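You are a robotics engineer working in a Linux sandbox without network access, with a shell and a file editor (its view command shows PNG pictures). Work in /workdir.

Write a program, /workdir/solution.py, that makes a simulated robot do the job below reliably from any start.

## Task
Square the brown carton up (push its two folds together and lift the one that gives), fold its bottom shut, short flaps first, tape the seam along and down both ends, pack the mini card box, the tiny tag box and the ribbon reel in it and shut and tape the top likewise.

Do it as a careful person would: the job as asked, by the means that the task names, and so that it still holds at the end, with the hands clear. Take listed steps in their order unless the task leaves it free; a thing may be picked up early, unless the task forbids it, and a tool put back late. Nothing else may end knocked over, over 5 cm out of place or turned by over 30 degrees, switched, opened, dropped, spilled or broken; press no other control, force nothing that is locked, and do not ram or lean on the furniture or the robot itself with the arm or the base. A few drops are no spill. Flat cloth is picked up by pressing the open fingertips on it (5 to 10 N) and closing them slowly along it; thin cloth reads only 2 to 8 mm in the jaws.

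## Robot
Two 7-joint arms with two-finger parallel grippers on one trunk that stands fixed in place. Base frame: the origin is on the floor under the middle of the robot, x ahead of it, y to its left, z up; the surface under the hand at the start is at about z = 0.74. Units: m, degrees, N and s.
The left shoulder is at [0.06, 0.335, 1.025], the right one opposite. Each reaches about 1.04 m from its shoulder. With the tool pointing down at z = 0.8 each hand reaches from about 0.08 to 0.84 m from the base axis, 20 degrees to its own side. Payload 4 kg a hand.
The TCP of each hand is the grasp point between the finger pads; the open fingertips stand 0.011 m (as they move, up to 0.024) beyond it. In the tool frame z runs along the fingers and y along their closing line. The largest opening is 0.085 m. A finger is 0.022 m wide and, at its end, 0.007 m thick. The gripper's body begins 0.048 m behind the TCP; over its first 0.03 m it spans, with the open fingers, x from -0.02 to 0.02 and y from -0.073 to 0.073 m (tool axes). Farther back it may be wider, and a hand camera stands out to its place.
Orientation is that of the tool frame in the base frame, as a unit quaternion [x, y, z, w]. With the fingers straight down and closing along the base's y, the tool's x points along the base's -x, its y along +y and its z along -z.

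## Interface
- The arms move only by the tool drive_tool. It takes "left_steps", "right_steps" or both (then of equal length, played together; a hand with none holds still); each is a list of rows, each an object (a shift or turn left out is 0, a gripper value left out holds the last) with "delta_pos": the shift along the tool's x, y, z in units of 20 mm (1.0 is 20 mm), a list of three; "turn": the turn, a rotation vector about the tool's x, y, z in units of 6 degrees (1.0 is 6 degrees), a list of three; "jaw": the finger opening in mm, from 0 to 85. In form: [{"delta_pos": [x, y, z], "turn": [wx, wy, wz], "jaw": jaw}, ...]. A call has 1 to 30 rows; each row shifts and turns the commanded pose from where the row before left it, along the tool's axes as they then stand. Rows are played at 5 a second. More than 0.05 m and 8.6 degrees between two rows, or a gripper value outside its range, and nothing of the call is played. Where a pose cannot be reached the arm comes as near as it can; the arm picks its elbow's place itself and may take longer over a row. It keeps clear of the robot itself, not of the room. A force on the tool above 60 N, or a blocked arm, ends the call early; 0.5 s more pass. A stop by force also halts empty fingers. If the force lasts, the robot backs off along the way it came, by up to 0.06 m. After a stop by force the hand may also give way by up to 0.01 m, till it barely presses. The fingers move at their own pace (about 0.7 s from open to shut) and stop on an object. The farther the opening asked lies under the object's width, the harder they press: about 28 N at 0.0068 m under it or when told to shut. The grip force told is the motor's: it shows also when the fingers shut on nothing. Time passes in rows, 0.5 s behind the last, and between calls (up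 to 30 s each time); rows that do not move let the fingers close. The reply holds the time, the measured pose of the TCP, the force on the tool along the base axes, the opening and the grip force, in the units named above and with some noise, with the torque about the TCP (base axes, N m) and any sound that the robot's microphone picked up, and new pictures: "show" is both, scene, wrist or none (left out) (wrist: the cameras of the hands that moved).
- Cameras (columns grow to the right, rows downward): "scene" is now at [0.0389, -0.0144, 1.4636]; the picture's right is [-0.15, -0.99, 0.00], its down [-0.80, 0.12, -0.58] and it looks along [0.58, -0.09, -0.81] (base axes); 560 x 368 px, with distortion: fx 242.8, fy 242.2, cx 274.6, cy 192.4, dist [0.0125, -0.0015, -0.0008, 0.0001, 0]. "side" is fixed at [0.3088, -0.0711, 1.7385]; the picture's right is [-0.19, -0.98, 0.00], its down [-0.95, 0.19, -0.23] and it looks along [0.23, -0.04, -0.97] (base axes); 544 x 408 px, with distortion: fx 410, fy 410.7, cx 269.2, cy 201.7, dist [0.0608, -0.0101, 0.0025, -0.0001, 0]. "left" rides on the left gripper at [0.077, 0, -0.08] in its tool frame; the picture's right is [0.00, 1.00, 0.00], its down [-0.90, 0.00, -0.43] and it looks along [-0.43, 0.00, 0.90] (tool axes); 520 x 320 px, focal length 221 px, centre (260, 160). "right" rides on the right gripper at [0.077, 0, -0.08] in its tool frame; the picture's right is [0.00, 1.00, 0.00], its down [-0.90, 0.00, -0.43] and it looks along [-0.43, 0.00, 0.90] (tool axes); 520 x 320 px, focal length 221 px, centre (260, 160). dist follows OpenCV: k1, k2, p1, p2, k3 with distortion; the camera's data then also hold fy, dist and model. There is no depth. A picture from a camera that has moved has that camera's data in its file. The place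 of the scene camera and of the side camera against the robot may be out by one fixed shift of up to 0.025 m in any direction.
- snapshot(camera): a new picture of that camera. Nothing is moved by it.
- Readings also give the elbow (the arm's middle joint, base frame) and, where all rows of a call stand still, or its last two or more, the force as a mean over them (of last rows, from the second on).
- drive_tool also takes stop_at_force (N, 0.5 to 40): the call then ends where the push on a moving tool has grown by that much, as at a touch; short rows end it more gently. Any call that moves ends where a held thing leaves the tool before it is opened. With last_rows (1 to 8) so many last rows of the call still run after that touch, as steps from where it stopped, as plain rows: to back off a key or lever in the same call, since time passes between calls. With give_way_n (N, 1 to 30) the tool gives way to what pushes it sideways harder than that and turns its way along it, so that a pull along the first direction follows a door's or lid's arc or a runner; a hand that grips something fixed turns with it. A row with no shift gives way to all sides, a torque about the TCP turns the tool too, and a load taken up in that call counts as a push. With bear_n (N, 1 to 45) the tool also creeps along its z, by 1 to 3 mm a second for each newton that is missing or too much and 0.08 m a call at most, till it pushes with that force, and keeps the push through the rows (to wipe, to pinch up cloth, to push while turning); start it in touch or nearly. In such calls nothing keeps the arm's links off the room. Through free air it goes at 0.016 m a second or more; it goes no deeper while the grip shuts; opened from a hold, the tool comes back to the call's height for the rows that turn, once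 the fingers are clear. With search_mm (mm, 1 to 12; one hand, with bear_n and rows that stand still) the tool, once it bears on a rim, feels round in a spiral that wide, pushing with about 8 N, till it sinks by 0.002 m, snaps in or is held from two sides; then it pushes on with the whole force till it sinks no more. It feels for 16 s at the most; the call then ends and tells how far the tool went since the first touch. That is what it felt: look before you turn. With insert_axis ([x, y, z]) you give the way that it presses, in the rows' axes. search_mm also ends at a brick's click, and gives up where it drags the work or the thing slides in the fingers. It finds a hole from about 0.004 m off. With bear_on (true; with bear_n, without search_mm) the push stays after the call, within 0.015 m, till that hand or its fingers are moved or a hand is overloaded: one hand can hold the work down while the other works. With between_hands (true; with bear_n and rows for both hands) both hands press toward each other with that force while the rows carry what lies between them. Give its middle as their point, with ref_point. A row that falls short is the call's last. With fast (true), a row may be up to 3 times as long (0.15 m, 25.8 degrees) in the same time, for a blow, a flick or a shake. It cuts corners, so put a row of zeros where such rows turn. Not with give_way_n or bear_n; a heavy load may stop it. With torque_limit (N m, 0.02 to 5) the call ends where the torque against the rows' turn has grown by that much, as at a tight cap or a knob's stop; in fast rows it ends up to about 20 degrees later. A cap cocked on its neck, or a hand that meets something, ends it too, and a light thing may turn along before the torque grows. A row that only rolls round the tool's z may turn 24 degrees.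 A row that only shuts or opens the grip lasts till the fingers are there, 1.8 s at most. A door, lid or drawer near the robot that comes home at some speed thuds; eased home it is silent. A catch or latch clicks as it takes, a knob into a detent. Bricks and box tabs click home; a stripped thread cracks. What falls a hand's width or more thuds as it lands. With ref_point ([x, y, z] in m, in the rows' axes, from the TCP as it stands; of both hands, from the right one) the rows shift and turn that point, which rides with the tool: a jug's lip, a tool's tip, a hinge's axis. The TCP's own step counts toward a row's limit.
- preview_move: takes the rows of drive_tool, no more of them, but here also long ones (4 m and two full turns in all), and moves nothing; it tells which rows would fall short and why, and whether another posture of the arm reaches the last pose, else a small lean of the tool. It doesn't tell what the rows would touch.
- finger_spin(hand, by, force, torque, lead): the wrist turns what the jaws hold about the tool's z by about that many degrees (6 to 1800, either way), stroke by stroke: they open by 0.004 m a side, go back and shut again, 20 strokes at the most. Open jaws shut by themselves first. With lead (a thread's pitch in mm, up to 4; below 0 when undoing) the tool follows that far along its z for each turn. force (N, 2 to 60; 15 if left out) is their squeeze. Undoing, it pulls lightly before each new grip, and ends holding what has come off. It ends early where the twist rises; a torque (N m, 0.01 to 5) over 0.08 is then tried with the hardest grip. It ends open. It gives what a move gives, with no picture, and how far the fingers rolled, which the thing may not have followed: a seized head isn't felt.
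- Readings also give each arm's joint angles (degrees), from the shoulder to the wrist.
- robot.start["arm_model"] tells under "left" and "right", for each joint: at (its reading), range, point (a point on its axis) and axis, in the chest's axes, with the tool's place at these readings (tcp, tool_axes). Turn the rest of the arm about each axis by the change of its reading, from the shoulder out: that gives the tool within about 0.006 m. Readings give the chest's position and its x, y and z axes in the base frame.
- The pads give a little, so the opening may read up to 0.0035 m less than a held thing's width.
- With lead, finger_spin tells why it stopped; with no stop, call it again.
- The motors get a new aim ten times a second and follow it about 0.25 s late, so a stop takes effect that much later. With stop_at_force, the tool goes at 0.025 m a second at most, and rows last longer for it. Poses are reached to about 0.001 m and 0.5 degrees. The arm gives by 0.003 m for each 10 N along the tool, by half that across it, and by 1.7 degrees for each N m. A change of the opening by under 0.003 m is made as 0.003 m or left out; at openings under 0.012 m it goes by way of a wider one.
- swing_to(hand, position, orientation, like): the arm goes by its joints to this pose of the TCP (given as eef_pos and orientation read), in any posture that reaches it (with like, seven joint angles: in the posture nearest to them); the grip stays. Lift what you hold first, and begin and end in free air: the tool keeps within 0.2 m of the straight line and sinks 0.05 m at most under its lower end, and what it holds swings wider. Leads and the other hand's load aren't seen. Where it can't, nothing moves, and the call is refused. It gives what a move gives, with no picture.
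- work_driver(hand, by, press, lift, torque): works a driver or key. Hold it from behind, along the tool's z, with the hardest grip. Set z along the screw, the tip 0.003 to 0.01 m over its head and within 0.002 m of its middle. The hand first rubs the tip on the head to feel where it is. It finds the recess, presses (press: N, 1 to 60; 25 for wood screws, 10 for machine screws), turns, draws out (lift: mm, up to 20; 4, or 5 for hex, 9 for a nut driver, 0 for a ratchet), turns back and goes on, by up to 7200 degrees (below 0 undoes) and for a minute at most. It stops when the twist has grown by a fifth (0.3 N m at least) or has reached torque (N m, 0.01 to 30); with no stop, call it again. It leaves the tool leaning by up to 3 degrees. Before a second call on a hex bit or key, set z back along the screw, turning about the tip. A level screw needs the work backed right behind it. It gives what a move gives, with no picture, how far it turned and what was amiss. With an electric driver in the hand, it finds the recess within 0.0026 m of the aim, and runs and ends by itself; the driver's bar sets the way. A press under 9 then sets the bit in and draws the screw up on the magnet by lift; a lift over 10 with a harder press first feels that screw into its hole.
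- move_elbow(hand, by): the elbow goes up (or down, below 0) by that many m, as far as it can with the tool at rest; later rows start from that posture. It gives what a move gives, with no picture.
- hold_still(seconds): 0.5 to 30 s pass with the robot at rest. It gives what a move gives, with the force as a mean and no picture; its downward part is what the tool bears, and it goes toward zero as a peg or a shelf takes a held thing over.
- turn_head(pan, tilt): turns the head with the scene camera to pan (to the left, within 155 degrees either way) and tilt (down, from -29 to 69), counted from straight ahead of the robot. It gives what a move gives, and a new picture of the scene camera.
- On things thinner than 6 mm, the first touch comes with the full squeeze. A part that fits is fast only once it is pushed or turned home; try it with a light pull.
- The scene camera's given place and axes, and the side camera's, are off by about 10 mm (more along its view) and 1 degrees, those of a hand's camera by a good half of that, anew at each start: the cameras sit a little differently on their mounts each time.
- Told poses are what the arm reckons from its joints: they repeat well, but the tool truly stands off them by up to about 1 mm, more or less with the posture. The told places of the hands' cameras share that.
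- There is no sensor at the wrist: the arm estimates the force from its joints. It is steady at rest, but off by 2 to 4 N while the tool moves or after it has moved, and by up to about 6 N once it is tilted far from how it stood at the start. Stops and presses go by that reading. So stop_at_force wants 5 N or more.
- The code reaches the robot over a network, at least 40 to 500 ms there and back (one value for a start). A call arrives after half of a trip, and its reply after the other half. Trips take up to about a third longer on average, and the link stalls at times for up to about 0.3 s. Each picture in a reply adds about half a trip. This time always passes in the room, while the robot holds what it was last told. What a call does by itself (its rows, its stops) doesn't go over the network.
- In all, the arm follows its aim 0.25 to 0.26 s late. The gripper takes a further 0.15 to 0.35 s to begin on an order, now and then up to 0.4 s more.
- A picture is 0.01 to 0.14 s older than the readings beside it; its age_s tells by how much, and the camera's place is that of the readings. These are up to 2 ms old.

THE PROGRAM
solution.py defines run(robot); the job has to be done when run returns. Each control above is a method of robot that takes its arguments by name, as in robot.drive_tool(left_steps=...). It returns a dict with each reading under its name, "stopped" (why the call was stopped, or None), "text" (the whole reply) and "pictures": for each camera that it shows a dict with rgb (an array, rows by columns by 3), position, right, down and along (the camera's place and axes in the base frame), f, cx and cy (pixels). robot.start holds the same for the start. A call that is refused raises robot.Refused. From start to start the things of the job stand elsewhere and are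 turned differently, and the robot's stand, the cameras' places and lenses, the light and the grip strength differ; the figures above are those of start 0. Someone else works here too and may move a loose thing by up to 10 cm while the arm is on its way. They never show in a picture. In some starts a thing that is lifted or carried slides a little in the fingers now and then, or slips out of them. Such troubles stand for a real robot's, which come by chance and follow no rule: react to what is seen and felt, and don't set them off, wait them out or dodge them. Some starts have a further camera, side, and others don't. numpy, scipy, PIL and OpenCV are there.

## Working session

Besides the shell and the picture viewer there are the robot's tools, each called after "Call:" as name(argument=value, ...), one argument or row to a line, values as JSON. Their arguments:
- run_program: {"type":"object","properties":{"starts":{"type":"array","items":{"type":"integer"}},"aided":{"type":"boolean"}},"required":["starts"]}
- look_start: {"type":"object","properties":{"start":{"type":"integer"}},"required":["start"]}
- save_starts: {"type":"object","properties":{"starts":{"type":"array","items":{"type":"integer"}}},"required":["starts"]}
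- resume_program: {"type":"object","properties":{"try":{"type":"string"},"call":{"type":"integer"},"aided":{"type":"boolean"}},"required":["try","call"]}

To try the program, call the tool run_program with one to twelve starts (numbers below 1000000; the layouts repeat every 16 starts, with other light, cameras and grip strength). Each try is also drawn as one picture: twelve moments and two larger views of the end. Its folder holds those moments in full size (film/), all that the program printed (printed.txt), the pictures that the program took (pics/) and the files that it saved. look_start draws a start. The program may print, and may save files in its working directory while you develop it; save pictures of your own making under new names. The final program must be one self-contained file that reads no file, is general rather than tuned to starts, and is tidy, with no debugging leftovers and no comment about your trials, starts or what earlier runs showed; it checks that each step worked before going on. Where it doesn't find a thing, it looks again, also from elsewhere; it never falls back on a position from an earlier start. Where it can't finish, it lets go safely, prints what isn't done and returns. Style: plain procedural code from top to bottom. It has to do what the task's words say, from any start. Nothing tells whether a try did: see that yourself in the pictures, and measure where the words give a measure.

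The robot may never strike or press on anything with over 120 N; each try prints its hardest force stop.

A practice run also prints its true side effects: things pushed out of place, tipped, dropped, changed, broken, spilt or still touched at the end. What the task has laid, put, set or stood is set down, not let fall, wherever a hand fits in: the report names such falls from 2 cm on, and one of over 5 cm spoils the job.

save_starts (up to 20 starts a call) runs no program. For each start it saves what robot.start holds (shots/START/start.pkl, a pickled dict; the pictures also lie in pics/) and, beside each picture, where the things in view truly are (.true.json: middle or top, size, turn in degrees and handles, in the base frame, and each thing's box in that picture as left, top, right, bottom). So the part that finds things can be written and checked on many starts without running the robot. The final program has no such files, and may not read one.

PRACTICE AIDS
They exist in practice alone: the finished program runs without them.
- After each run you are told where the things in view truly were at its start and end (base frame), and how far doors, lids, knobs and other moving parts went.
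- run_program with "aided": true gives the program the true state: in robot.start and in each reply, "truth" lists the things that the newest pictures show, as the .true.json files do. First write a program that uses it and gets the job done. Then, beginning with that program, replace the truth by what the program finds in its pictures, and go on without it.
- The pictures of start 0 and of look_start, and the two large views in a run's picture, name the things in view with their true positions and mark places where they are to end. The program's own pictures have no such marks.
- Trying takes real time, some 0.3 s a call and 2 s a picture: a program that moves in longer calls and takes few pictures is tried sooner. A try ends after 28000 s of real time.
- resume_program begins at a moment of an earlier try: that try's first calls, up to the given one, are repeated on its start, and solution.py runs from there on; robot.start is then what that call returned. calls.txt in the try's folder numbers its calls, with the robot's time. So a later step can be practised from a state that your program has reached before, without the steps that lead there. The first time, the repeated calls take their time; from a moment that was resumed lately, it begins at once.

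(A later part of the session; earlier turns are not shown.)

```bash
cd /workdir; ls
```

```text
box.py
devlog.py
devtruth.py
e1.py
e2.py
e3.py
e4.py
e5.py
e6.py
e7.py
flap.py
flip.py
gun0.py
gun1.py
k1.py
k2.py
k3.py
k4.py
k5.py
k6.py
k7.py
kin.py
lg.sh
lib0.py
mk.sh
mock.py
mont.py
off.py
p1_move.py
p2_stub.py
p3_job.py
pics
runs
shots
solution.py
sq.py
start0
summ.py
tape.py
tape4.py
tmp
vt.py
```

```bash
cd /workdir; cat p1_move.py
```

```text
"""Squares a flat carton up, tapes its bottom, packs three things in it and tapes its top.

Units are m, degrees and N, in the robot's base frame. A pose is (position, rotation matrix) and
may carry a finger opening in mm as a third member. A way is a list of poses.
"""
import itertools

import cv2
import numpy as np
from scipy.spatial.transform import Rotation

TABLE = 0.74
LENGTH, WIDTH, HEIGHT, FLAP, CARD = 0.19, 0.135, 0.091, 0.068, 0.0035
ITEMS = {"mini card box": (0.09, 0.055, 0.032),
         "tiny tag box": (0.075, 0.05, 0.028),
         "ribbon reel": (0.052, 0.052, 0.026)}

# The gun's axes: along the handle to the nose, toward the roll, and out of its upper side.
GUN_GRIP = np.array([-0.04, -0.017, 0.0])
GUN_ROLL = np.array([0.037, 0.0075, 0.0])
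GUN_ROLLER = np.array([0.1415, -0.0505, 0.0])
GUN_BLADE = np.array([0.1305, -0.0245, 0.0])
ROLLER_RADIUS = 0.012

HANDS = ("left", "right")
UP = np.array([0.0, 0.0, 1.0])
DOWN = np.diag([-1.0, 1.0, -1.0])
SWING_HEIGHT = 1.09

state = {}


class Trouble(Exception):
    """A move or a look went wrong; the step may be tried again."""


# ---------------------------------------------------------------- geometry

def vec(*numbers):
    return np.array(numbers, float)


def at_height(point, z):
    return vec(point[0], point[1], z)


def unit(v):
    return v / np.linalg.norm(v)


def about(axis, angle):
    return Rotation.from_rotvec(unit(np.asarray(axis, float)) * np.radians(angle)).as_matrix()


def yawed(angle):
    return about(UP, angle)


def pitched(angle):
    return about((0, 1, 0), angle)


def heading(angle):
    return vec(cos(angle), sin(angle), 0)


def sin(angle):
    return np.sin(np.radians(angle))


def cos(angle):
    return np.cos(np.radians(angle))


def wrapped(angle, period=360):
    return (angle + period / 2) % period - period / 2


def angle_between(first, second):
    return np.degrees(Rotation.from_matrix(first.T @ second).magnitude())


def between(a, b, share):
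    turn = Rotation.from_matrix(a[1].T @ b[1]).as_rotvec()
    return (a[0] + (b[0] - a[0]) * share, a[1] @ Rotation.from_rotvec(turn * share).as_matrix(), *b[2:])


def rows_needed(a, b, step, turn):
    return max(1, int(np.ceil(max(np.linalg.norm(b[0] - a[0]) / step, angle_between(a[1], b[1]) / turn) - 1e-6)))


def shifted(pose, by):
    return (pose[0] + by, *pose[1:])


def hand_axes(camera_side, lean_side=None, lean=0):
    """Fingers down, the camera toward camera_side, then the wrist leaning toward lean_side."""
    upright = np.column_stack([camera_side, np.cross(-UP, camera_side), -UP])
    return upright if lean_side is None else about(np.cross(UP, lean_side), lean) @ upright


def tip_length(gap):
    """How far the fingertips stand beyond the TCP at an opening in mm."""
    return 0.011 + 0.0533 * (np.sqrt(1 - ((gap / 2000 - 0.005) / 0.057) ** 2) - 0.753)


def touching(point, normal, axes, gap=0):
    """The pose in which the fingertips' foremost edge lies at a point of a face."""
    edge = -np.clip(axes[:, :2].T @ normal / 0.15, -1, 1) * (0.010, gap / 2000 + 0.006)
    return point - axes[:, :2] @ edge - axes[:, 2] * (tip_length(gap) - 0.001), axes, gap


# ---------------------------------------------------------------- the arms' model

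def load_arms(start):
    chest = vec(*start["chest position"])
    state["arms"] = {}
    for hand, arm in start["arm_model"].items():
        limits = np.array(arm["range"], float)
        state["arms"][hand] = {
            "at": vec(*arm["at"]), "low": limits[:, 0], "high": limits[:, 1],
            "axes": [unit(vec(*axis)) for axis in arm["axis"]], "points": np.array(arm["point"]) + chest,
            "tcp": arm["tcp"] + chest, "tool": Rotation.from_matrix(np.array(arm["tool_axes"]).T).as_matrix()}


def shoulder(hand):
    return state["arms"][hand]["points"][1]


def forward(hand, joints):
    """The tool's position and axes, and each joint's point and axis."""
    arm = state["arms"][hand]
    turns = Rotation.from_rotvec(arm["axes"] * np.radians(joints - arm["at"])[:, None]).as_matrix()
    rotation, offset, points, axes = np.eye(3), np.zeros(3), [], []
    for axis, point, turn in zip(arm["axes"], arm["points"], turns):
        points.append(rotation @ point + offset)
        axes.append(rotation @ axis)
        offset = offset + rotation @ (point - turn @ point)
        rotation = rotation @ turn
    return rotation @ arm["tcp"] + offset, rotation @ arm["tool"], np.array(points), np.array(axes)


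def inverse(hand, pose, joints, rounds):
    """Joint angles near the given ones that reach a pose, or None."""
    arm = state["arms"][hand]
    middle, half = (arm["low"] + arm["high"]) / 2, (arm["high"] - arm["low"]) / 2
    for left in range(rounds, 0, -1):
        tcp, tool, points, axes = forward(hand, joints)
        error = np.r_[pose[0] - tcp, 0.3 * Rotation.from_matrix(pose[1] @ tool.T).as_rotvec()]
        jacobian = np.vstack([np.cross(axes, tcp - points).T, 0.3 * axes.T])
        solver = jacobian.T @ np.linalg.inv(jacobian @ jacobian.T + 1e-4 * np.eye(6))
        change = solver @ error
        if left > 6:
            comfort = -30 * ((joints - middle) / half) ** 7 / half
            comfort[2] -= 0.003 * (joints[2] + 25)
            change += (np.eye(7) - solver @ jacobian) @ comfort
        elif np.linalg.norm(error) < 2e-4:
            break
        change *= 0.4 / max(0.4, np.abs(change).max())
        joints = np.clip(joints + np.degrees(change), arm["low"], arm["high"])
    return joints if np.linalg.norm(error) < 0.002 else None


def margin_along(hand, joints, way):
    """The least distance of any joint from its limits along a way; -1 where it can't be followed."""
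    arm, margin = state["arms"][hand], 90
    for a, b in zip(way, way[1:]):
        count = rows_needed(a, b, 0.06, 15)
        for i in range(count):
            joints = inverse(hand, between(a, b, (i + 1) / count), joints, 12)
            if joints is None:
                return -1
            margin = min(margin, (joints - arm["low"]).min(), (arm["high"] - joints).min())
    return margin


def postures(hand, pose):
    """The distinct elbow-up postures that reach a pose."""
    found = []
    for wrist, roll in itertools.product(((10, 70), (-90, 60), (90, 60), (100, -60), (-100, -60)), (-110, 0, 110)):
        joints = inverse(hand, pose, vec(0 if hand == "left" else -20, 45, -25, 90, *wrist, roll), 30)
        if (joints is not None and joints[1] > -25 and abs(joints[2] + 25) < 60
                and all(np.abs(joints - other).max() > 40 for other in found)):
            found.append(joints)
    return found


# ---------------------------------------------------------------- moving

def note(reply):
    state["readings"].update(reply)
    return reply


def reading(hand, name):
    return np.array(state["readings"][f"{hand}_{name}"], float)


def measured(hand):
    return reading(hand, "eef_pos"), Rotation.from_quat(reading(hand, "orientation")).as_matrix()


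def aimed(hand):
    return state["aim"][hand]


def gap(hand):
    return 1000 * float(reading(hand, "finger_gap"))


def wait(seconds):
    while seconds > 0:
        note(state["robot"].hold_still(seconds=max(0.5, min(30, seconds))))
        seconds -= 30


def row(a, b):
    step = {"delta_pos": (a[1].T @ (b[0] - a[0]) / 0.02).tolist(),
            "turn": (np.degrees(Rotation.from_matrix(a[1].T @ b[1]).as_rotvec()) / 6).tolist()}
    if len(b) > 2:
        step["jaw"] = float(b[2])
    return step


def go(ways, step=0.04, turn=8.0, feel=None, loosely=False):
    """Plays each hand's way, pose for pose together.

    With feel (N) it ends at a touch, and loosely it ends where an arm falls short; it then returns True.
    """
    options = {"stop_at_force": feel} if feel else {}
    while all(ways.values()):
        legs = {hand: list(zip([aimed(hand)] + way, way)) for hand, way in ways.items()}
        counts = np.max([[rows_needed(a, b, step, turn) for a, b in leg] for leg in legs.values()], axis=0)
        ways = {hand: [between(a, b, (i + 1) / n) for (a, b), n in zip(leg, counts) for i in range(n)]
                for hand, leg in legs.items()}
        played = min(30, int(counts.sum()))
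        rows = {f"{hand}_steps": [row(a, b) for a, b in zip([aimed(hand)] + way, way[:played])]
                for hand, way in ways.items()}
        reply = note(state["robot"].drive_tool(**rows, **options))
        stopped = reply["stopped"] or ""
        short = [hand for hand, way in ways.items() if fell_short(hand, way[played - 1], reply)]
        for hand, way in ways.items():
            state["aim"][hand] = measured(hand) if stopped or short else way[played - 1][:2]
        if "left the tool" in stopped:
            played = int(stopped.split("row ")[1].split()[0].strip(":,")) - 1
        elif (stopped and feel) or (short and loosely and not stopped):
            return True
        elif stopped or short:
            raise Trouble(stopped or f"the {short[0]} arm fell short")
        ways = {hand: way[played:] for hand, way in ways.items()}
    return False


def fell_short(hand, pose, reply):
    position, axes = measured(hand)
    return np.linalg.norm(position - pose[0]) > 0.025 or angle_between(axes, pose[1]) > 7


def move(hand, *way, **options):
    return go({hand: list(way)}, **options)


def move_both(pose_of, stations, **options):
    """Moves both hands through pose_of(hand, *station) for each station."""
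    return go({hand: [pose_of(hand, *station) for station in stations] for hand in HANDS}, **options)


def set_jaws(hand, opening):
    move(hand, (*aimed(hand), opening))


def raised(hand, pose):
    """A pose above all that stands on the table, drawn toward the shoulder where the reach asks for it."""
    position = at_height(pose[0], max(pose[0][2], SWING_HEIGHT))
    wrist = position - 0.31 * pose[1][:, 2] - shoulder(hand)
    span = np.hypot(*wrist[:2])
    room = np.sqrt(max(0.68 ** 2 - wrist[2] ** 2, 0.06))
    return (position + at_height(wrist, 0) * (np.clip(span, 0.24, room) / span - 1), *pose[1:])


def reach(hand, way):
    """Brings the hand from above to the way's first pose, in a posture from which it can follow the rest."""
    here, joints = aimed(hand), reading(hand, "joint angles")
    leave, arrive = raised(hand, here), raised(hand, way[0])
    way = way + [raised(hand, way[-1])]
    routes = [[leave, arrive, way[0]]]
    routes += [[leave, (between(leave, arrive, 0.5)[0], axes), arrive, way[0]]
               for axes in halfway_round(leave[1], arrive[1])]
    margins = [margin_along(hand, joints, [here] + route + way[1:]) for route in routes]
    best = 0 if margins[0] > 12 else int(np.argmax(margins))
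    if margins[best] <= 12:
        options = [(margin_along(hand, posture, [arrive] + way), posture) for posture in postures(hand, arrive)]
        margin, posture = max(options, default=(-1, None),
                              key=lambda option: min(option[0], 20) - 0.01 * np.abs(option[1] - joints).sum())
        if max(margin, margins[best]) < 0:
            raise Trouble(f"the {hand} arm can't reach its work")
        if margin > margins[best] + 3:
            move(hand, leave, loosely=True)
            swing(hand, arrive, posture)
            move(hand, way[0])
            return
    move(hand, *routes[best])


def halfway_round(start, end):
    """The axes halfway along the longer turn from start to end, where that turn is worth a try."""
    turn = Rotation.from_matrix(start.T @ end).as_rotvec()
    size = np.linalg.norm(turn)
    return [start @ Rotation.from_rotvec(turn * (0.5 - np.pi / size)).as_matrix()] if size > 1.2 else []


def swing(hand, pose, posture):
    try:
        reply = note(state["robot"].swing_to(hand=hand, position=pose[0].tolist(), like=posture.tolist(),
                                             orientation=Rotation.from_matrix(pose[1]).as_quat().tolist()))
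    except state["robot"].Refused as refusal:
        raise Trouble(str(refusal))
    state["aim"][hand] = measured(hand) if reply["stopped"] else pose[:2]
    if reply["stopped"]:
        raise Trouble(reply["stopped"])


def park(hand):
    """Takes the hand to its own side, out of the scene camera's view of the table."""
    if hand == "left":
        reach(hand, [(vec(0.36, 0.30, SWING_HEIGHT), yawed(135) @ DOWN)])
    else:
        reach(hand, [(vec(0.36, -0.60, SWING_HEIGHT), yawed(180) @ DOWN)])


def viewpoint(hand, target, distance, turn=0):
    """A pose that points at a target from above; the camera faces away from the shoulder, then turns."""
    outward = at_height(target - shoulder(hand), 0)
    lean = np.clip(130 * (np.linalg.norm(outward) - 0.40), -15, 32)
    axes = hand_axes(yawed(turn) @ unit(outward), -unit(outward), lean)
    return target - distance * axes[:, 2], axes, 85
```

```bash
cd /workdir; cat p3_job.py
```

```text
# ---------------------------------------------------------------- choosing room on the table

def clearance(centre, yaw, half_length, half_width, discs):
    """The gap between a rectangle and the nearest of the discs (x, y, radius)."""
    local = np.abs((discs[:, :2] - centre[:2]) @ yawed(yaw)[:2, :2]) - (half_length, half_width)
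    return (np.linalg.norm(np.maximum(local, 0), axis=1) + np.minimum(local.max(axis=1), 0) - discs[:, 2]).min()


def lack(room, wanted):
    return max(0.0, wanted - room)


def loose_things(but=None):
    return np.array([disc for name, discs in state["discs"].items() if name != but for disc in discs])


def squaring_place(flat):
    """The middle and yaw at which the flat carton is best squared: where it lies, if there is room."""
    discs, middle, yaw = loose_things(), flat["centre"], wrapped(flat["yaw"] + 90) - 90

    def cost(shift, new_yaw):
        centre, along, across = middle + shift, heading(new_yaw), heading(new_yaw + 90)
        crowding = sum(lack(clearance(middle + shift * share, yaw + (new_yaw - yaw) * share ** 2,
                                      0.165, 0.114, discs), 0.002) for share in np.linspace(0.125, 1, 8)) / 4
        crowding += lack(clearance(centre - 0.182 * along, new_yaw, 0.018, 0.033, discs), 0.003)
        crowding += lack(clearance(centre + 0.19 * along, new_yaw, 0.025, 0.07, discs), 0.005)
        crowding += sum(lack(table_room(centre + x * along + y * across), room)
                        for x, y, room in ((-0.17, 0, 0.02), (0, -0.08, 0), (-0.16, 0.114, 0), (0.16, 0.114, 0.01)))
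        for hand, x in (("left", -0.17), ("right", 0.16)):
            span = np.linalg.norm((centre + x * along - shoulder(hand))[:2])
            crowding += lack(span, 0.30) + lack(0.60, span)
        effort = np.linalg.norm(shift) + 0.001 * abs(new_yaw - yaw)
        best_yaw = -93 + 70 * ((centre + WIDTH / 2 * along)[1] + 0.22)
        return crowding + 0.002 * lack(13, abs(new_yaw - best_yaw)) + 0.03 * effort + 0.002 * (effort > 0)

    options = itertools.product([vec(x, y, 0) for x in np.arange(-5, 6) * 0.02 for y in np.arange(-8, 6) * 0.015],
                                (yaw, -82, -92, -102))
    shift, new_yaw = min(options, key=lambda option: cost(*option))
    return middle + shift, new_yaw


def working_place():
    """Where the carton stands for the rest of the job, and the yaw of its seam.

    The right arm can draw the gun over it only along a line that passes just inside its shoulder.
    """
    discs, places = loose_things(), []
    for span, bearing, skew in itertools.product(np.arange(0.425, 0.48, 0.01), range(16, 38, 2), (2, 4, 6, 8, 10)):
        centre, yaw = at_height(shoulder("right"), 0) + span * heading(bearing), 180 + bearing - skew
        roll, wrist = centre - 0.18 * heading(yaw), centre - 0.15 * heading(yaw) + 0.31 * heading(yaw + 90)
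        cost = lack(clearance(centre, 0, 0, 0, discs), 0.125) + lack(table_room(centre), 0.13)
        cost += lack(table_room(roll), -0.005) + lack(table_room(wrist), -0.05)
        cost += 0.1 * abs(span - 0.465) + 0.0001 * abs(bearing - 20) + 0.001 * abs(skew - 4 - 75 * (span - 0.43))
        places.append((cost, centre, yaw))
    return min(places, key=lambda place: place[0])[1:]


# ---------------------------------------------------------------- squaring the carton

def slide_flat(flat, middle, yaw):
    """Slides the flat carton over the table under the open fingertips."""
    start, start_yaw = flat["centre"], wrapped(flat["yaw"] + 90) - 90

    def pose(share, z):
        axes = yawed(start_yaw + (yaw - start_yaw) * share ** 2 - 90) @ DOWN
        return at_height(start + (middle - start) * share, z + tip_length(85)), axes, 85

    park("left")
    reach("right", [pose(0, TABLE + 0.05), pose(1, TABLE)])
    move("right", pose(0, TABLE + 0.022), step=0.02)
    move("right", pose(0, TABLE + 0.001), step=0.004)
    move("right", *[pose(share, TABLE + 0.001) for share in np.linspace(0.125, 1, 8)], step=0.008, turn=4)
    move("right", pose(1, TABLE + 0.05), step=0.02)


def square_up(flat):
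    """Pushes the two folds together, lifts the right one and bends the walls past square, so that they stay."""
    along, across, opened = heading(flat["yaw"]), heading(flat["yaw"] + 90), flat["angle"]
    left_fold = at_height(flat["centre"], TABLE) - along * (LENGTH + WIDTH * cos(opened)) / 2

    def fingers(hand, x, z, lean):
        outward = 1 if hand == "right" else -1
        axes = about(across, outward * lean) @ yawed(flat["yaw"]) @ DOWN
        edge = left_fold + x * along + z * UP
        return edge - axes[:, 2] * tip_length(50) - outward * 0.011 * axes[:, 0], axes, 50

    def slide(angle):
        return WIDTH * max(0, cos(opened) - cos(min(angle, 90))) if angle > 16 else 0

    def stop(angle, lean, back=0.0, lift=0.0):
        x = 0.0015 + slide(angle) - 0.003 * sin(angle) * (angle > 16) * (1 if angle < 60 else 0.7)
        return fingers("left", x - back, 0.0012 + 0.022 * sin(lean) + lift, lean)

    def arc(angle, press, lift=0.0):
        radius = WIDTH - press
        return fingers("right", slide(angle) + LENGTH + radius * cos(angle), CARD + radius * sin(angle) + lift, 8)

    first = max(opened, 2)
    reach("left", [stop(0, 6, 0.011, 0.06), stop(0, 6), stop(90, 22)])
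    reach("right", [arc(first, -0.015, 0.06), arc(first, 0), arc(90, 0), arc(133, 0)])
    if go({"left": [stop(0, 6, 0.011, 0.01)], "right": [arc(first, -0.015, 0.01)]}, step=0.008, feel=10):
        raise Trouble("something lies beside a fold")
    go({"left": [stop(0, 6, 0.007), stop(0, 6)], "right": [arc(first, -0.010), arc(first, 0.004)]}, step=0.004)
    for angle, press in ((4, 0.008), (8, 0.012), (12, 0.015), (16, 0.015)):
        if angle > opened:
            move("right", arc(angle, press), step=0.005)
    for angle, lean, press in ((22, 6, 0.011), (30, 6, 0.010), (45, 6, 0.008), (60, 10, 0.007), (70, 16, 0.006),
                               (80, 20, 0.006), (90, 22, 0.006)):
        if angle > opened:
            go({"left": [stop(angle, lean)], "right": [arc(angle, press)]}, step=0.008, turn=5)
    move("left", stop(90, 22, 0.03), stop(90, 20, 0.06, 0.1), stop(90, 20, 0.18, 0.22))
    for angle, press in ((100, 0.004), (110, 0.002), (120, -0.001), (133, -0.002)):
        move("right", arc(angle, press), step=0.008)
    wait(90)
    move("right", arc(120, -0.001), arc(110, 0.002), arc(100, 0.003), arc(88, 0.002), step=0.008)
    move("right", arc(88, -0.02), step=0.004)
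    move("right", arc(88, -0.02, 0.08))
    return {"stand": "lying", "centre": at_height(left_fold + along * (slide(90) + LENGTH / 2), 0),
            "yaw": flat["yaw"], "angle": 87}


# ---------------------------------------------------------------- moving the squared carton

def carry(start, end, half, rolls):
    """Squeezes the carton between the shut fingertips of both hands, rolls it about that line and sets it down.

    start and end are the point midway between the fingertips and the yaw of the line from left to right.
    """
    def pose(hand, point, yaw, roll, tilt, out):
        inward = heading(yaw) * (1 if hand == "left" else -1)
        level = about(heading(yaw), roll) @ np.column_stack([UP, np.cross(inward, UP), inward])
        edge = (0.011 * abs(cos(roll)) + 0.007 * abs(sin(roll))) * UP
        tilting = about(np.cross(UP, inward), tilt)
        return point - inward * (half + out) + edge - tilting @ (edge + 0.024 * inward), tilting @ level, 0

    (source, yaw), (target, new_yaw), (roll, new_roll) = start, end, rolls
    tilt, squeeze = 40, -0.005
    above = (source + 0.13 * UP, yaw, roll, tilt, 0.05)
    if roll == new_roll:
        aloft = [(source + 0.02 * UP, yaw, roll, tilt), (target + 0.02 * UP, new_yaw, roll, tilt)]
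    else:
        free, free_yaw = vec(0.47, -0.17, TABLE + 0.19), yaw + wrapped(-88 - yaw)
        aloft = [(at_height(source, free[2]), yaw, roll, tilt), (free, free_yaw, roll, tilt), (free, free_yaw, roll, 0),
                 (free, free_yaw, (roll + new_roll) / 2, 0), (free, free_yaw, new_roll, 0),
                 (free, free_yaw, new_roll, tilt), (at_height(target, free[2]), new_yaw, new_roll, tilt)]
    aloft = [(*station, squeeze) for station in aloft]
    down = (target - 0.002 * UP, new_yaw, new_roll, tilt)
    for hand in HANDS:
        reach(hand, [pose(hand, *station) for station in [above, (source, yaw, roll, tilt, 0), *aloft, (*down, 0)]])
    move_both(pose, [(source, yaw, roll, tilt, 0.025)], step=0.025)
    move_both(pose, [(source, yaw, roll, tilt, squeeze)], step=0.004)
    move_both(pose, aloft + [(target + 0.008 * UP, new_yaw, new_roll, tilt, squeeze)], step=0.012, turn=5.5)
    move_both(pose, [(*down, squeeze), (*down, 0.012)], step=0.003)
    move_both(pose, [(*down, 0.04), (target + 0.15 * UP, new_yaw, new_roll, tilt, 0.06)])


def stand_up(box):
    """Stands the lying tube on its top flaps, where it has room to be turned."""
    spot, _ = state["place"] = working_place()
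    carry((at_height(box["centre"], TABLE + 0.071), box["yaw"]),
          (at_height(spot, TABLE + FLAP + HEIGHT / 2), -85), LENGTH / 2 + CARD, (90, 0))
    return {"stand": "inverted", "centre": spot, "yaw": 95, "angle": box["angle"], "flaps": (0, 0, 0, 0)}


def turn_lengthwise(box):
    """Turns the standing tube by a long flap till its seam runs toward the robot."""
    spot, travel = state["place"]
    yaw = box["yaw"]

    def pose(share, z, opening):
        now = yaw + (travel - yaw) * min(1, share)
        centre = box["centre"] + (spot - box["centre"]) * max(0, share - 1)
        flap = centre + (WIDTH + CARD) / 2 * heading(now + 90)
        return at_height(flap, rim_height(box) + FLAP + z), yawed(now) @ DOWN, opening

    reach("right", [pose(0, 0.05, 44), pose(0, 0, 44), pose(1, 0, 44), pose(2, 0, 44)])
    move("right", pose(0, -0.005, 44), step=0.015)
    set_jaws("right", 0)
    move("right", *[pose(share, -0.004, 0) for share in (0.17, 0.33, 0.5, 0.67, 0.83, 1, 2)], step=0.01, turn=5)
    set_jaws("right", 44)
    move("right", pose(2, 0.06, 44))
    return {**box, "centre": spot, "yaw": travel}


def turn_over(box):
    """Turns the carton onto its taped bottom."""
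    spot, travel = state["place"]
    carry((at_height(box["centre"], TABLE + 0.084), box["yaw"] + 90), (at_height(spot, TABLE + 0.079), travel + 90),
          WIDTH / 2 + CARD, (90, -90))
    return {"stand": "upright", "centre": spot, "yaw": travel, "angle": 180 - box["angle"], "flaps": (0, 0, 0, 0)}


def out_of_place(box):
    spot, travel = state["place"]
    return np.linalg.norm(box["centre"] - spot) > 0.02 or abs(wrapped(box["yaw"] - travel, 180)) > 6


def put_in_place(box):
    spot, travel = state["place"]
    grip = rim_height(box) - 0.025
    carry((at_height(box["centre"], grip), box["yaw"] + 90), (at_height(spot, grip), travel + 90),
          WIDTH / 2 + CARD, (90, 90))
    return {**box, "centre": spot, "yaw": travel}


# ---------------------------------------------------------------- folding the flaps

def box_frame(box):
    """The middle of the upper rim, the way along the seam toward the robot, and the way to the robot's right."""
    return at_height(box["centre"], rim_height(box)), heading(box["yaw"]), heading(box["yaw"] + 90)


def on_flap(hinge, outward, angle, distance, axes, off=0.0):
    """The shut fingertips on the outer face of a flap that is folded in by an angle."""
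    normal = outward * cos(angle) + UP * sin(angle)
    point = hinge + distance * (UP * cos(angle) - outward * sin(angle))
    return touching(point + normal * (CARD + off), normal, axes)


def fold_short_flaps(box, deepest, seconds):
    """Bends both short flaps past flat and holds them there till they keep the fold."""
    rim, along, _ = box_frame(box)

    def pose(hand, angle, off=0.0, lift=0.0):
        outward, lean = (along, 24 - max(0, angle - 110) / 8) if hand == "left" else (-along, 0)
        hinge = rim + outward * LENGTH / 2 + (lift - 0.0045) * UP
        return on_flap(hinge, outward, angle, 0.05, hand_axes(-along, along, lean), off)

    first = min(box["flaps"][:2])
    for hand in ("right", "left"):
        reach(hand, [pose(hand, first, 0.02, 0.06), pose(hand, first), pose(hand, deepest)])
    move_both(pose, [(first, 0.02)], step=0.02)
    move_both(pose, [(angle,) for angle in np.linspace(first, deepest, 11)], step=0.008)
    wait(seconds)
    move_both(pose, [(angle,) for angle in np.linspace(deepest, 80, 5)] + [(60, 0, 0.07)], step=0.012)
    return {**box, "flaps": (88, 88, *box["flaps"][2:])}


def fold_long_flaps(box):
    """Folds both long flaps flat and holds them, so that they spring back only part of the way."""
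    rim, _, across = box_frame(box)

    def pose(hand, angle, off=0.0, lift=0.0):
        outward = across if hand == "right" else -across
        hinge = rim + outward * WIDTH / 2 + lift * UP
        return on_flap(hinge, outward, angle, 0.045, hand_axes(outward, outward, 25), off)

    first = min(box["flaps"][2:])
    for hand in HANDS:
        reach(hand, [pose(hand, first, 0.03, 0.06), pose(hand, first), pose(hand, 90)])
    move_both(pose, [(first, 0.02)], step=0.02)
    move_both(pose, [(angle,) for angle in np.linspace(first, 90, 8)] + [(90, -0.004)], step=0.007)
    wait(30)
    move_both(pose, [(75,), (60,), (45,), (30, 0.03, 0.03), (0, 0.08, 0.08)], step=0.015)
    return {**box, "flaps": (*box["flaps"][:2], 52, 52)}


def spread_long_flaps(box):
    """Bends both long flaps outward, to make room for the hand."""
    rim, _, across = box_frame(box)

    def pose(hand, angle, inside=0.0, lift=0.0):
        outward = across if hand == "right" else -across
        normal = outward * cos(angle) + UP * sin(angle)
        point = rim + outward * WIDTH / 2 + 0.05 * (UP * cos(angle) - outward * sin(angle)) + lift * UP
        return touching(point - normal * inside, -normal, hand_axes(outward, outward, 15))

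    for hand in HANDS:
        reach(hand, [pose(hand, 0, -0.02, 0.08), pose(hand, 0, 0.02), pose(hand, -50)])
    move_both(pose, [(0, 0.022, 0.04), (0, 0.022)], step=0.02)
    move_both(pose, [(0,), (-17,), (-34,), (-50,)], step=0.008)
    wait(2)
    move_both(pose, [(-20,), (0, 0.005, 0.01), (0, 0, 0.07), (0, -0.10, 0.12)], step=0.015)
    return {**box, "flaps": (0, 0, -25, -25)}


# ---------------------------------------------------------------- taping

def gun_axes(travel, tilt):
    """The gun upright on the line of travel: nose down at tilt 0, and ahead of the handle above 0."""
    along = heading(travel)
    nose, roll_side = along * sin(tilt) - UP * cos(tilt), -along * cos(tilt) - UP * sin(tilt)
    return np.column_stack([nose, roll_side, np.cross(nose, roll_side)])


def gun_grasp(gun):
    axes = yawed(gun["yaw"])
    return at_height(gun["centre"], TABLE + 0.032) + axes @ GUN_GRIP, axes @ yawed(180) @ DOWN


def gun_rest(lift=0.0):
    """Where the gun hangs between table and carton; lift raises the fingers above level."""
    return vec(0.42, -0.42, 1.12), gun_axes(175, 0) @ pitched(lift) @ yawed(180) @ DOWN


def holds_gun():
    return 17 < gap("right") < 30


def take_gun():
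    """Takes the gun by its handle and lets its own weight set it square in the fingers."""
    gun = find_gun()
    grasp = gun_grasp(gun)
    state.setdefault("gun home", grasp)
    reach("right", [(*shifted(grasp, 0.07 * UP), 50), grasp, shifted(grasp, 0.25 * UP), gun_rest(-70), gun_rest(60)])
    if move("right", grasp, step=0.008, feel=10):
        raise Trouble("the fingers met something over the gun's handle")
    set_jaws("right", 0)
    wait(0.5)
    if not holds_gun():
        set_jaws("right", 50)
        raise Trouble("the fingers missed the gun's handle")
    move("right", shifted(grasp, 0.12 * UP), step=0.01)
    move("right", shifted(grasp, 0.25 * UP), gun_rest(-70), gun_rest(), step=0.03, turn=6)
    for lift in (50, 58, 66):
        move("right", gun_rest(lift), turn=6)
        move("right", gun_rest(), turn=6)
        if not holds_gun():
            raise Trouble("the gun slipped out of the fingers")
        if gun_in_hand()["droop"] < 10:
            break


def put_gun_back():
    grasp = state["gun home"]
    move("right", gun_rest(), gun_rest(-70), shifted(grasp, 0.25 * UP), step=0.03, turn=6)
    move("right", shifted(grasp, 0.14 * UP), step=0.03)
    move("right", grasp, step=0.008)
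    set_jaws("right", 50)
    move("right", shifted(grasp, 0.12 * UP))


def lay_tape(box):
    """Rolls the tape up the far end, along the seam and down the near end, and cuts it there."""
    def gun_pose(x, z, tilt):
        rim, along, _ = box_frame(box)
        axes = gun_axes(box["yaw"], tilt)
        return rim + x * along + (z + 0.0025) * UP + axes @ held["tcp"], axes @ held["tool"]

    def hold(z):
        rim, along, _ = box_frame(box)
        return touching(rim + 0.078 * along + (CARD + z) * UP, UP, hand_axes(-along, along, 22), 48)

    def pin(z, out=0.0):
        rim, along, across = box_frame(box)
        point = rim - 0.068 * along - (0.053 + out) * across + (CARD + z) * UP
        return touching(point, UP, hand_axes(-along, -across, 45))

    wall = LENGTH / 2 + CARD
    off_wall = wall + ROLLER_RADIUS
    aside = shifted(hold(0.06), -0.15 * heading(box["yaw"] + 90))
    reach("left", [hold(0.09), hold(0), aside, pin(0.05, 0.05), pin(0)])
    move("left", hold(0.05), hold(-0.006), step=0.008)
    box = {**box, "flaps": (90, 90, 90, 90)}
    box = find_box(box, stay=True)
    held = gun_in_hand()

    move("right", gun_pose(-0.13, 0.07, 0), gun_pose(-0.125, -0.05, 8), step=0.025)
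    move("right", gun_pose(0.008 - off_wall, -0.05, 8), step=0.004)
    wait(0.5)
    move("right", gun_pose(0.008 - off_wall, -0.004, 8), step=0.006)
    move("right", *[gun_pose(-wall - radius * cos(angle), radius * sin(angle) - 0.002, 8)
                    for angle, radius in ((29, 0.005), (57, 0.007), (90, 0.009))], step=0.004)
    move("right", gun_pose(-0.07, 0.007, 0), gun_pose(0, 0.007, 0), step=0.008, turn=4)

    move("left", hold(0.03), aside, pin(0.05, 0.05), pin(0.015), step=0.03, turn=6)
    move("left", pin(-0.006), step=0.006)
    look_at_far_end(box)
    held = gun_in_hand()

    move("right", gun_pose(0.09, 0.008, 0), step=0.008)
    move("right", gun_pose(0.10, 0.013, 0), gun_pose(0.112, 0.016, -58), step=0.008, turn=5)
    held = gun_in_hand()
    move("right", gun_pose(0.12, 0.005, -58), gun_pose(0.118, -0.010, -58), gun_pose(off_wall - 0.006, -0.012, -58),
         step=0.004)
    move("right", gun_pose(off_wall - 0.006, -0.064, -58), step=0.006)
    for tilt in (-48, -40, -33):
        blade = gun_axes(box["yaw"], tilt) @ (GUN_ROLLER - GUN_BLADE) @ heading(box["yaw"])
        move("right", gun_pose(wall - 0.005 + max(ROLLER_RADIUS, blade), -0.064, tilt), step=0.006, turn=3)
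    wait(0.5)
    move("right", gun_pose(0.145, -0.06, -36), step=0.006)
    move("right", gun_pose(0.15, 0.05, -25), gun_rest(), step=0.025, turn=6)
    move("left", pin(0.03), pin(0.10, 0.10))
    return box


# ---------------------------------------------------------------- packing

def pack(name, box, end):
    """Picks a thing up and sets it down in the carton: at its near end (1), its far end (-1) or the middle (0)."""
    _, width, height = ITEMS[name]
    item = find_item(name)
    lean, opening = 14, 1000 * width + 24
    depth = height - 0.002

    def grasp_at(azimuth):
        axes = hand_axes(heading(azimuth), -heading(azimuth), lean)
        return at_height(item["centre"], TABLE + depth) - 0.004 * heading(azimuth), axes, opening

    def inside(z, x=1.0):
        rim, along, across = box_frame(box)
        tilt = 25 * abs(end)
        axes = about(across, -end * 25) @ hand_axes(across, -across, lean)
        floor = TABLE + 2 * CARD + depth * cos(tilt) + width / 2 * sin(tilt)
        return at_height(rim + end * x * (0.0705 - width / 2) * along + 0.005 * across, floor + z), axes

    turns = range(0, 360, 45) if name == "ribbon reel" else (0, 180)
    grasp = max((grasp_at(item["yaw"] + turn) for turn in turns), key=lambda pose: grasp_merit(pose, name))
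    reach("left", [shifted(grasp, 0.06 * UP), grasp])
    if move("left", grasp, step=0.008, feel=10):
        raise Trouble(f"the fingers met something over the {name}")
    set_jaws("left", 1000 * width - 5)
    wait(0.5)
    move("left", shifted(aimed("left"), 0.05 * UP), step=0.015)
    check_held(name)
    reach("left", [inside(0.22, 0.7), inside(0)])
    check_held(name)
    box = find_box(box, stay=True)
    move("left", inside(0.15, 0.7))
    move("left", inside(0.06, 0.7), inside(0.03), inside(0.002), step=0.008, feel=8)
    low = aimed("left")
    if low[0][2] > inside(0.036)[0][2]:
        move("left", inside(0.2, 0.7), step=0.02)
        raise Trouble(f"the {name} met something on its way into the carton")
    set_jaws("left", 1000 * width + (14 if end else 8))
    wait(0.5)
    move("left", shifted(low, -0.035 * low[1][:, 2]), step=0.008)
    move("left", inside(0.08, 0.6), inside(0.2, 0.6), step=0.02)
    return box


def check_held(name):
    if abs(gap("left") - 1000 * ITEMS[name][1] + 1.5) > 3:
        raise Trouble(f"the {name} isn't in the fingers")


def grasp_merit(pose, name):
    """How much room fingers and joints have in a grasp."""
    yaw = np.degrees(np.arctan2(pose[1][1, 1], pose[1][0, 1]))
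    room = clearance(pose[0], yaw, pose[2] / 2000 + 0.008, 0.012, loose_things(but=name))
    way = [raised("left", pose), pose]
    margin = max((margin_along("left", posture, way) for posture in postures("left", way[0])), default=-1)
    return min(margin, 15) - 100 * (margin < 2) - 2000 * lack(room, 0.005)


# ---------------------------------------------------------------- the job

def shut_and_tape(box, deepest, seconds):
    if out_of_place(box):
        box = find_box(put_in_place(box))
    box = find_box(fold_short_flaps(box, deepest, seconds))
    box = find_box(fold_long_flaps(box))
    take_gun()
    box = lay_tape(find_box(box))
    put_gun_back()
    look_at_tape(box)
    return find_box(box)


def run(robot):
    state.update(robot=robot, readings=dict(robot.start))
    load_arms(robot.start)
    state["aim"] = {hand: measured(hand) for hand in HANDS}
    flat = survey()
    middle, yaw = squaring_place(flat)
    if np.linalg.norm(middle - flat["centre"]) > 0.005 or abs(wrapped(yaw - flat["yaw"])) > 3:
        slide_flat(flat, middle, yaw)
        flat = find_box({**flat, "centre": middle, "yaw": yaw})
    box = find_box(square_up(flat))
    box = find_box(stand_up(box))
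    box = find_box(turn_lengthwise(box))
    box = shut_and_tape(box, 150, 15)
    box = find_box(turn_over(box))
    box = find_box(spread_long_flaps(box))
    for name, end in zip(ITEMS, (-1, 1, 0)):
        box = find_box(pack(name, box, end))
    shut_and_tape(box, 133, 150)
    for hand in HANDS:
        park(hand)
```

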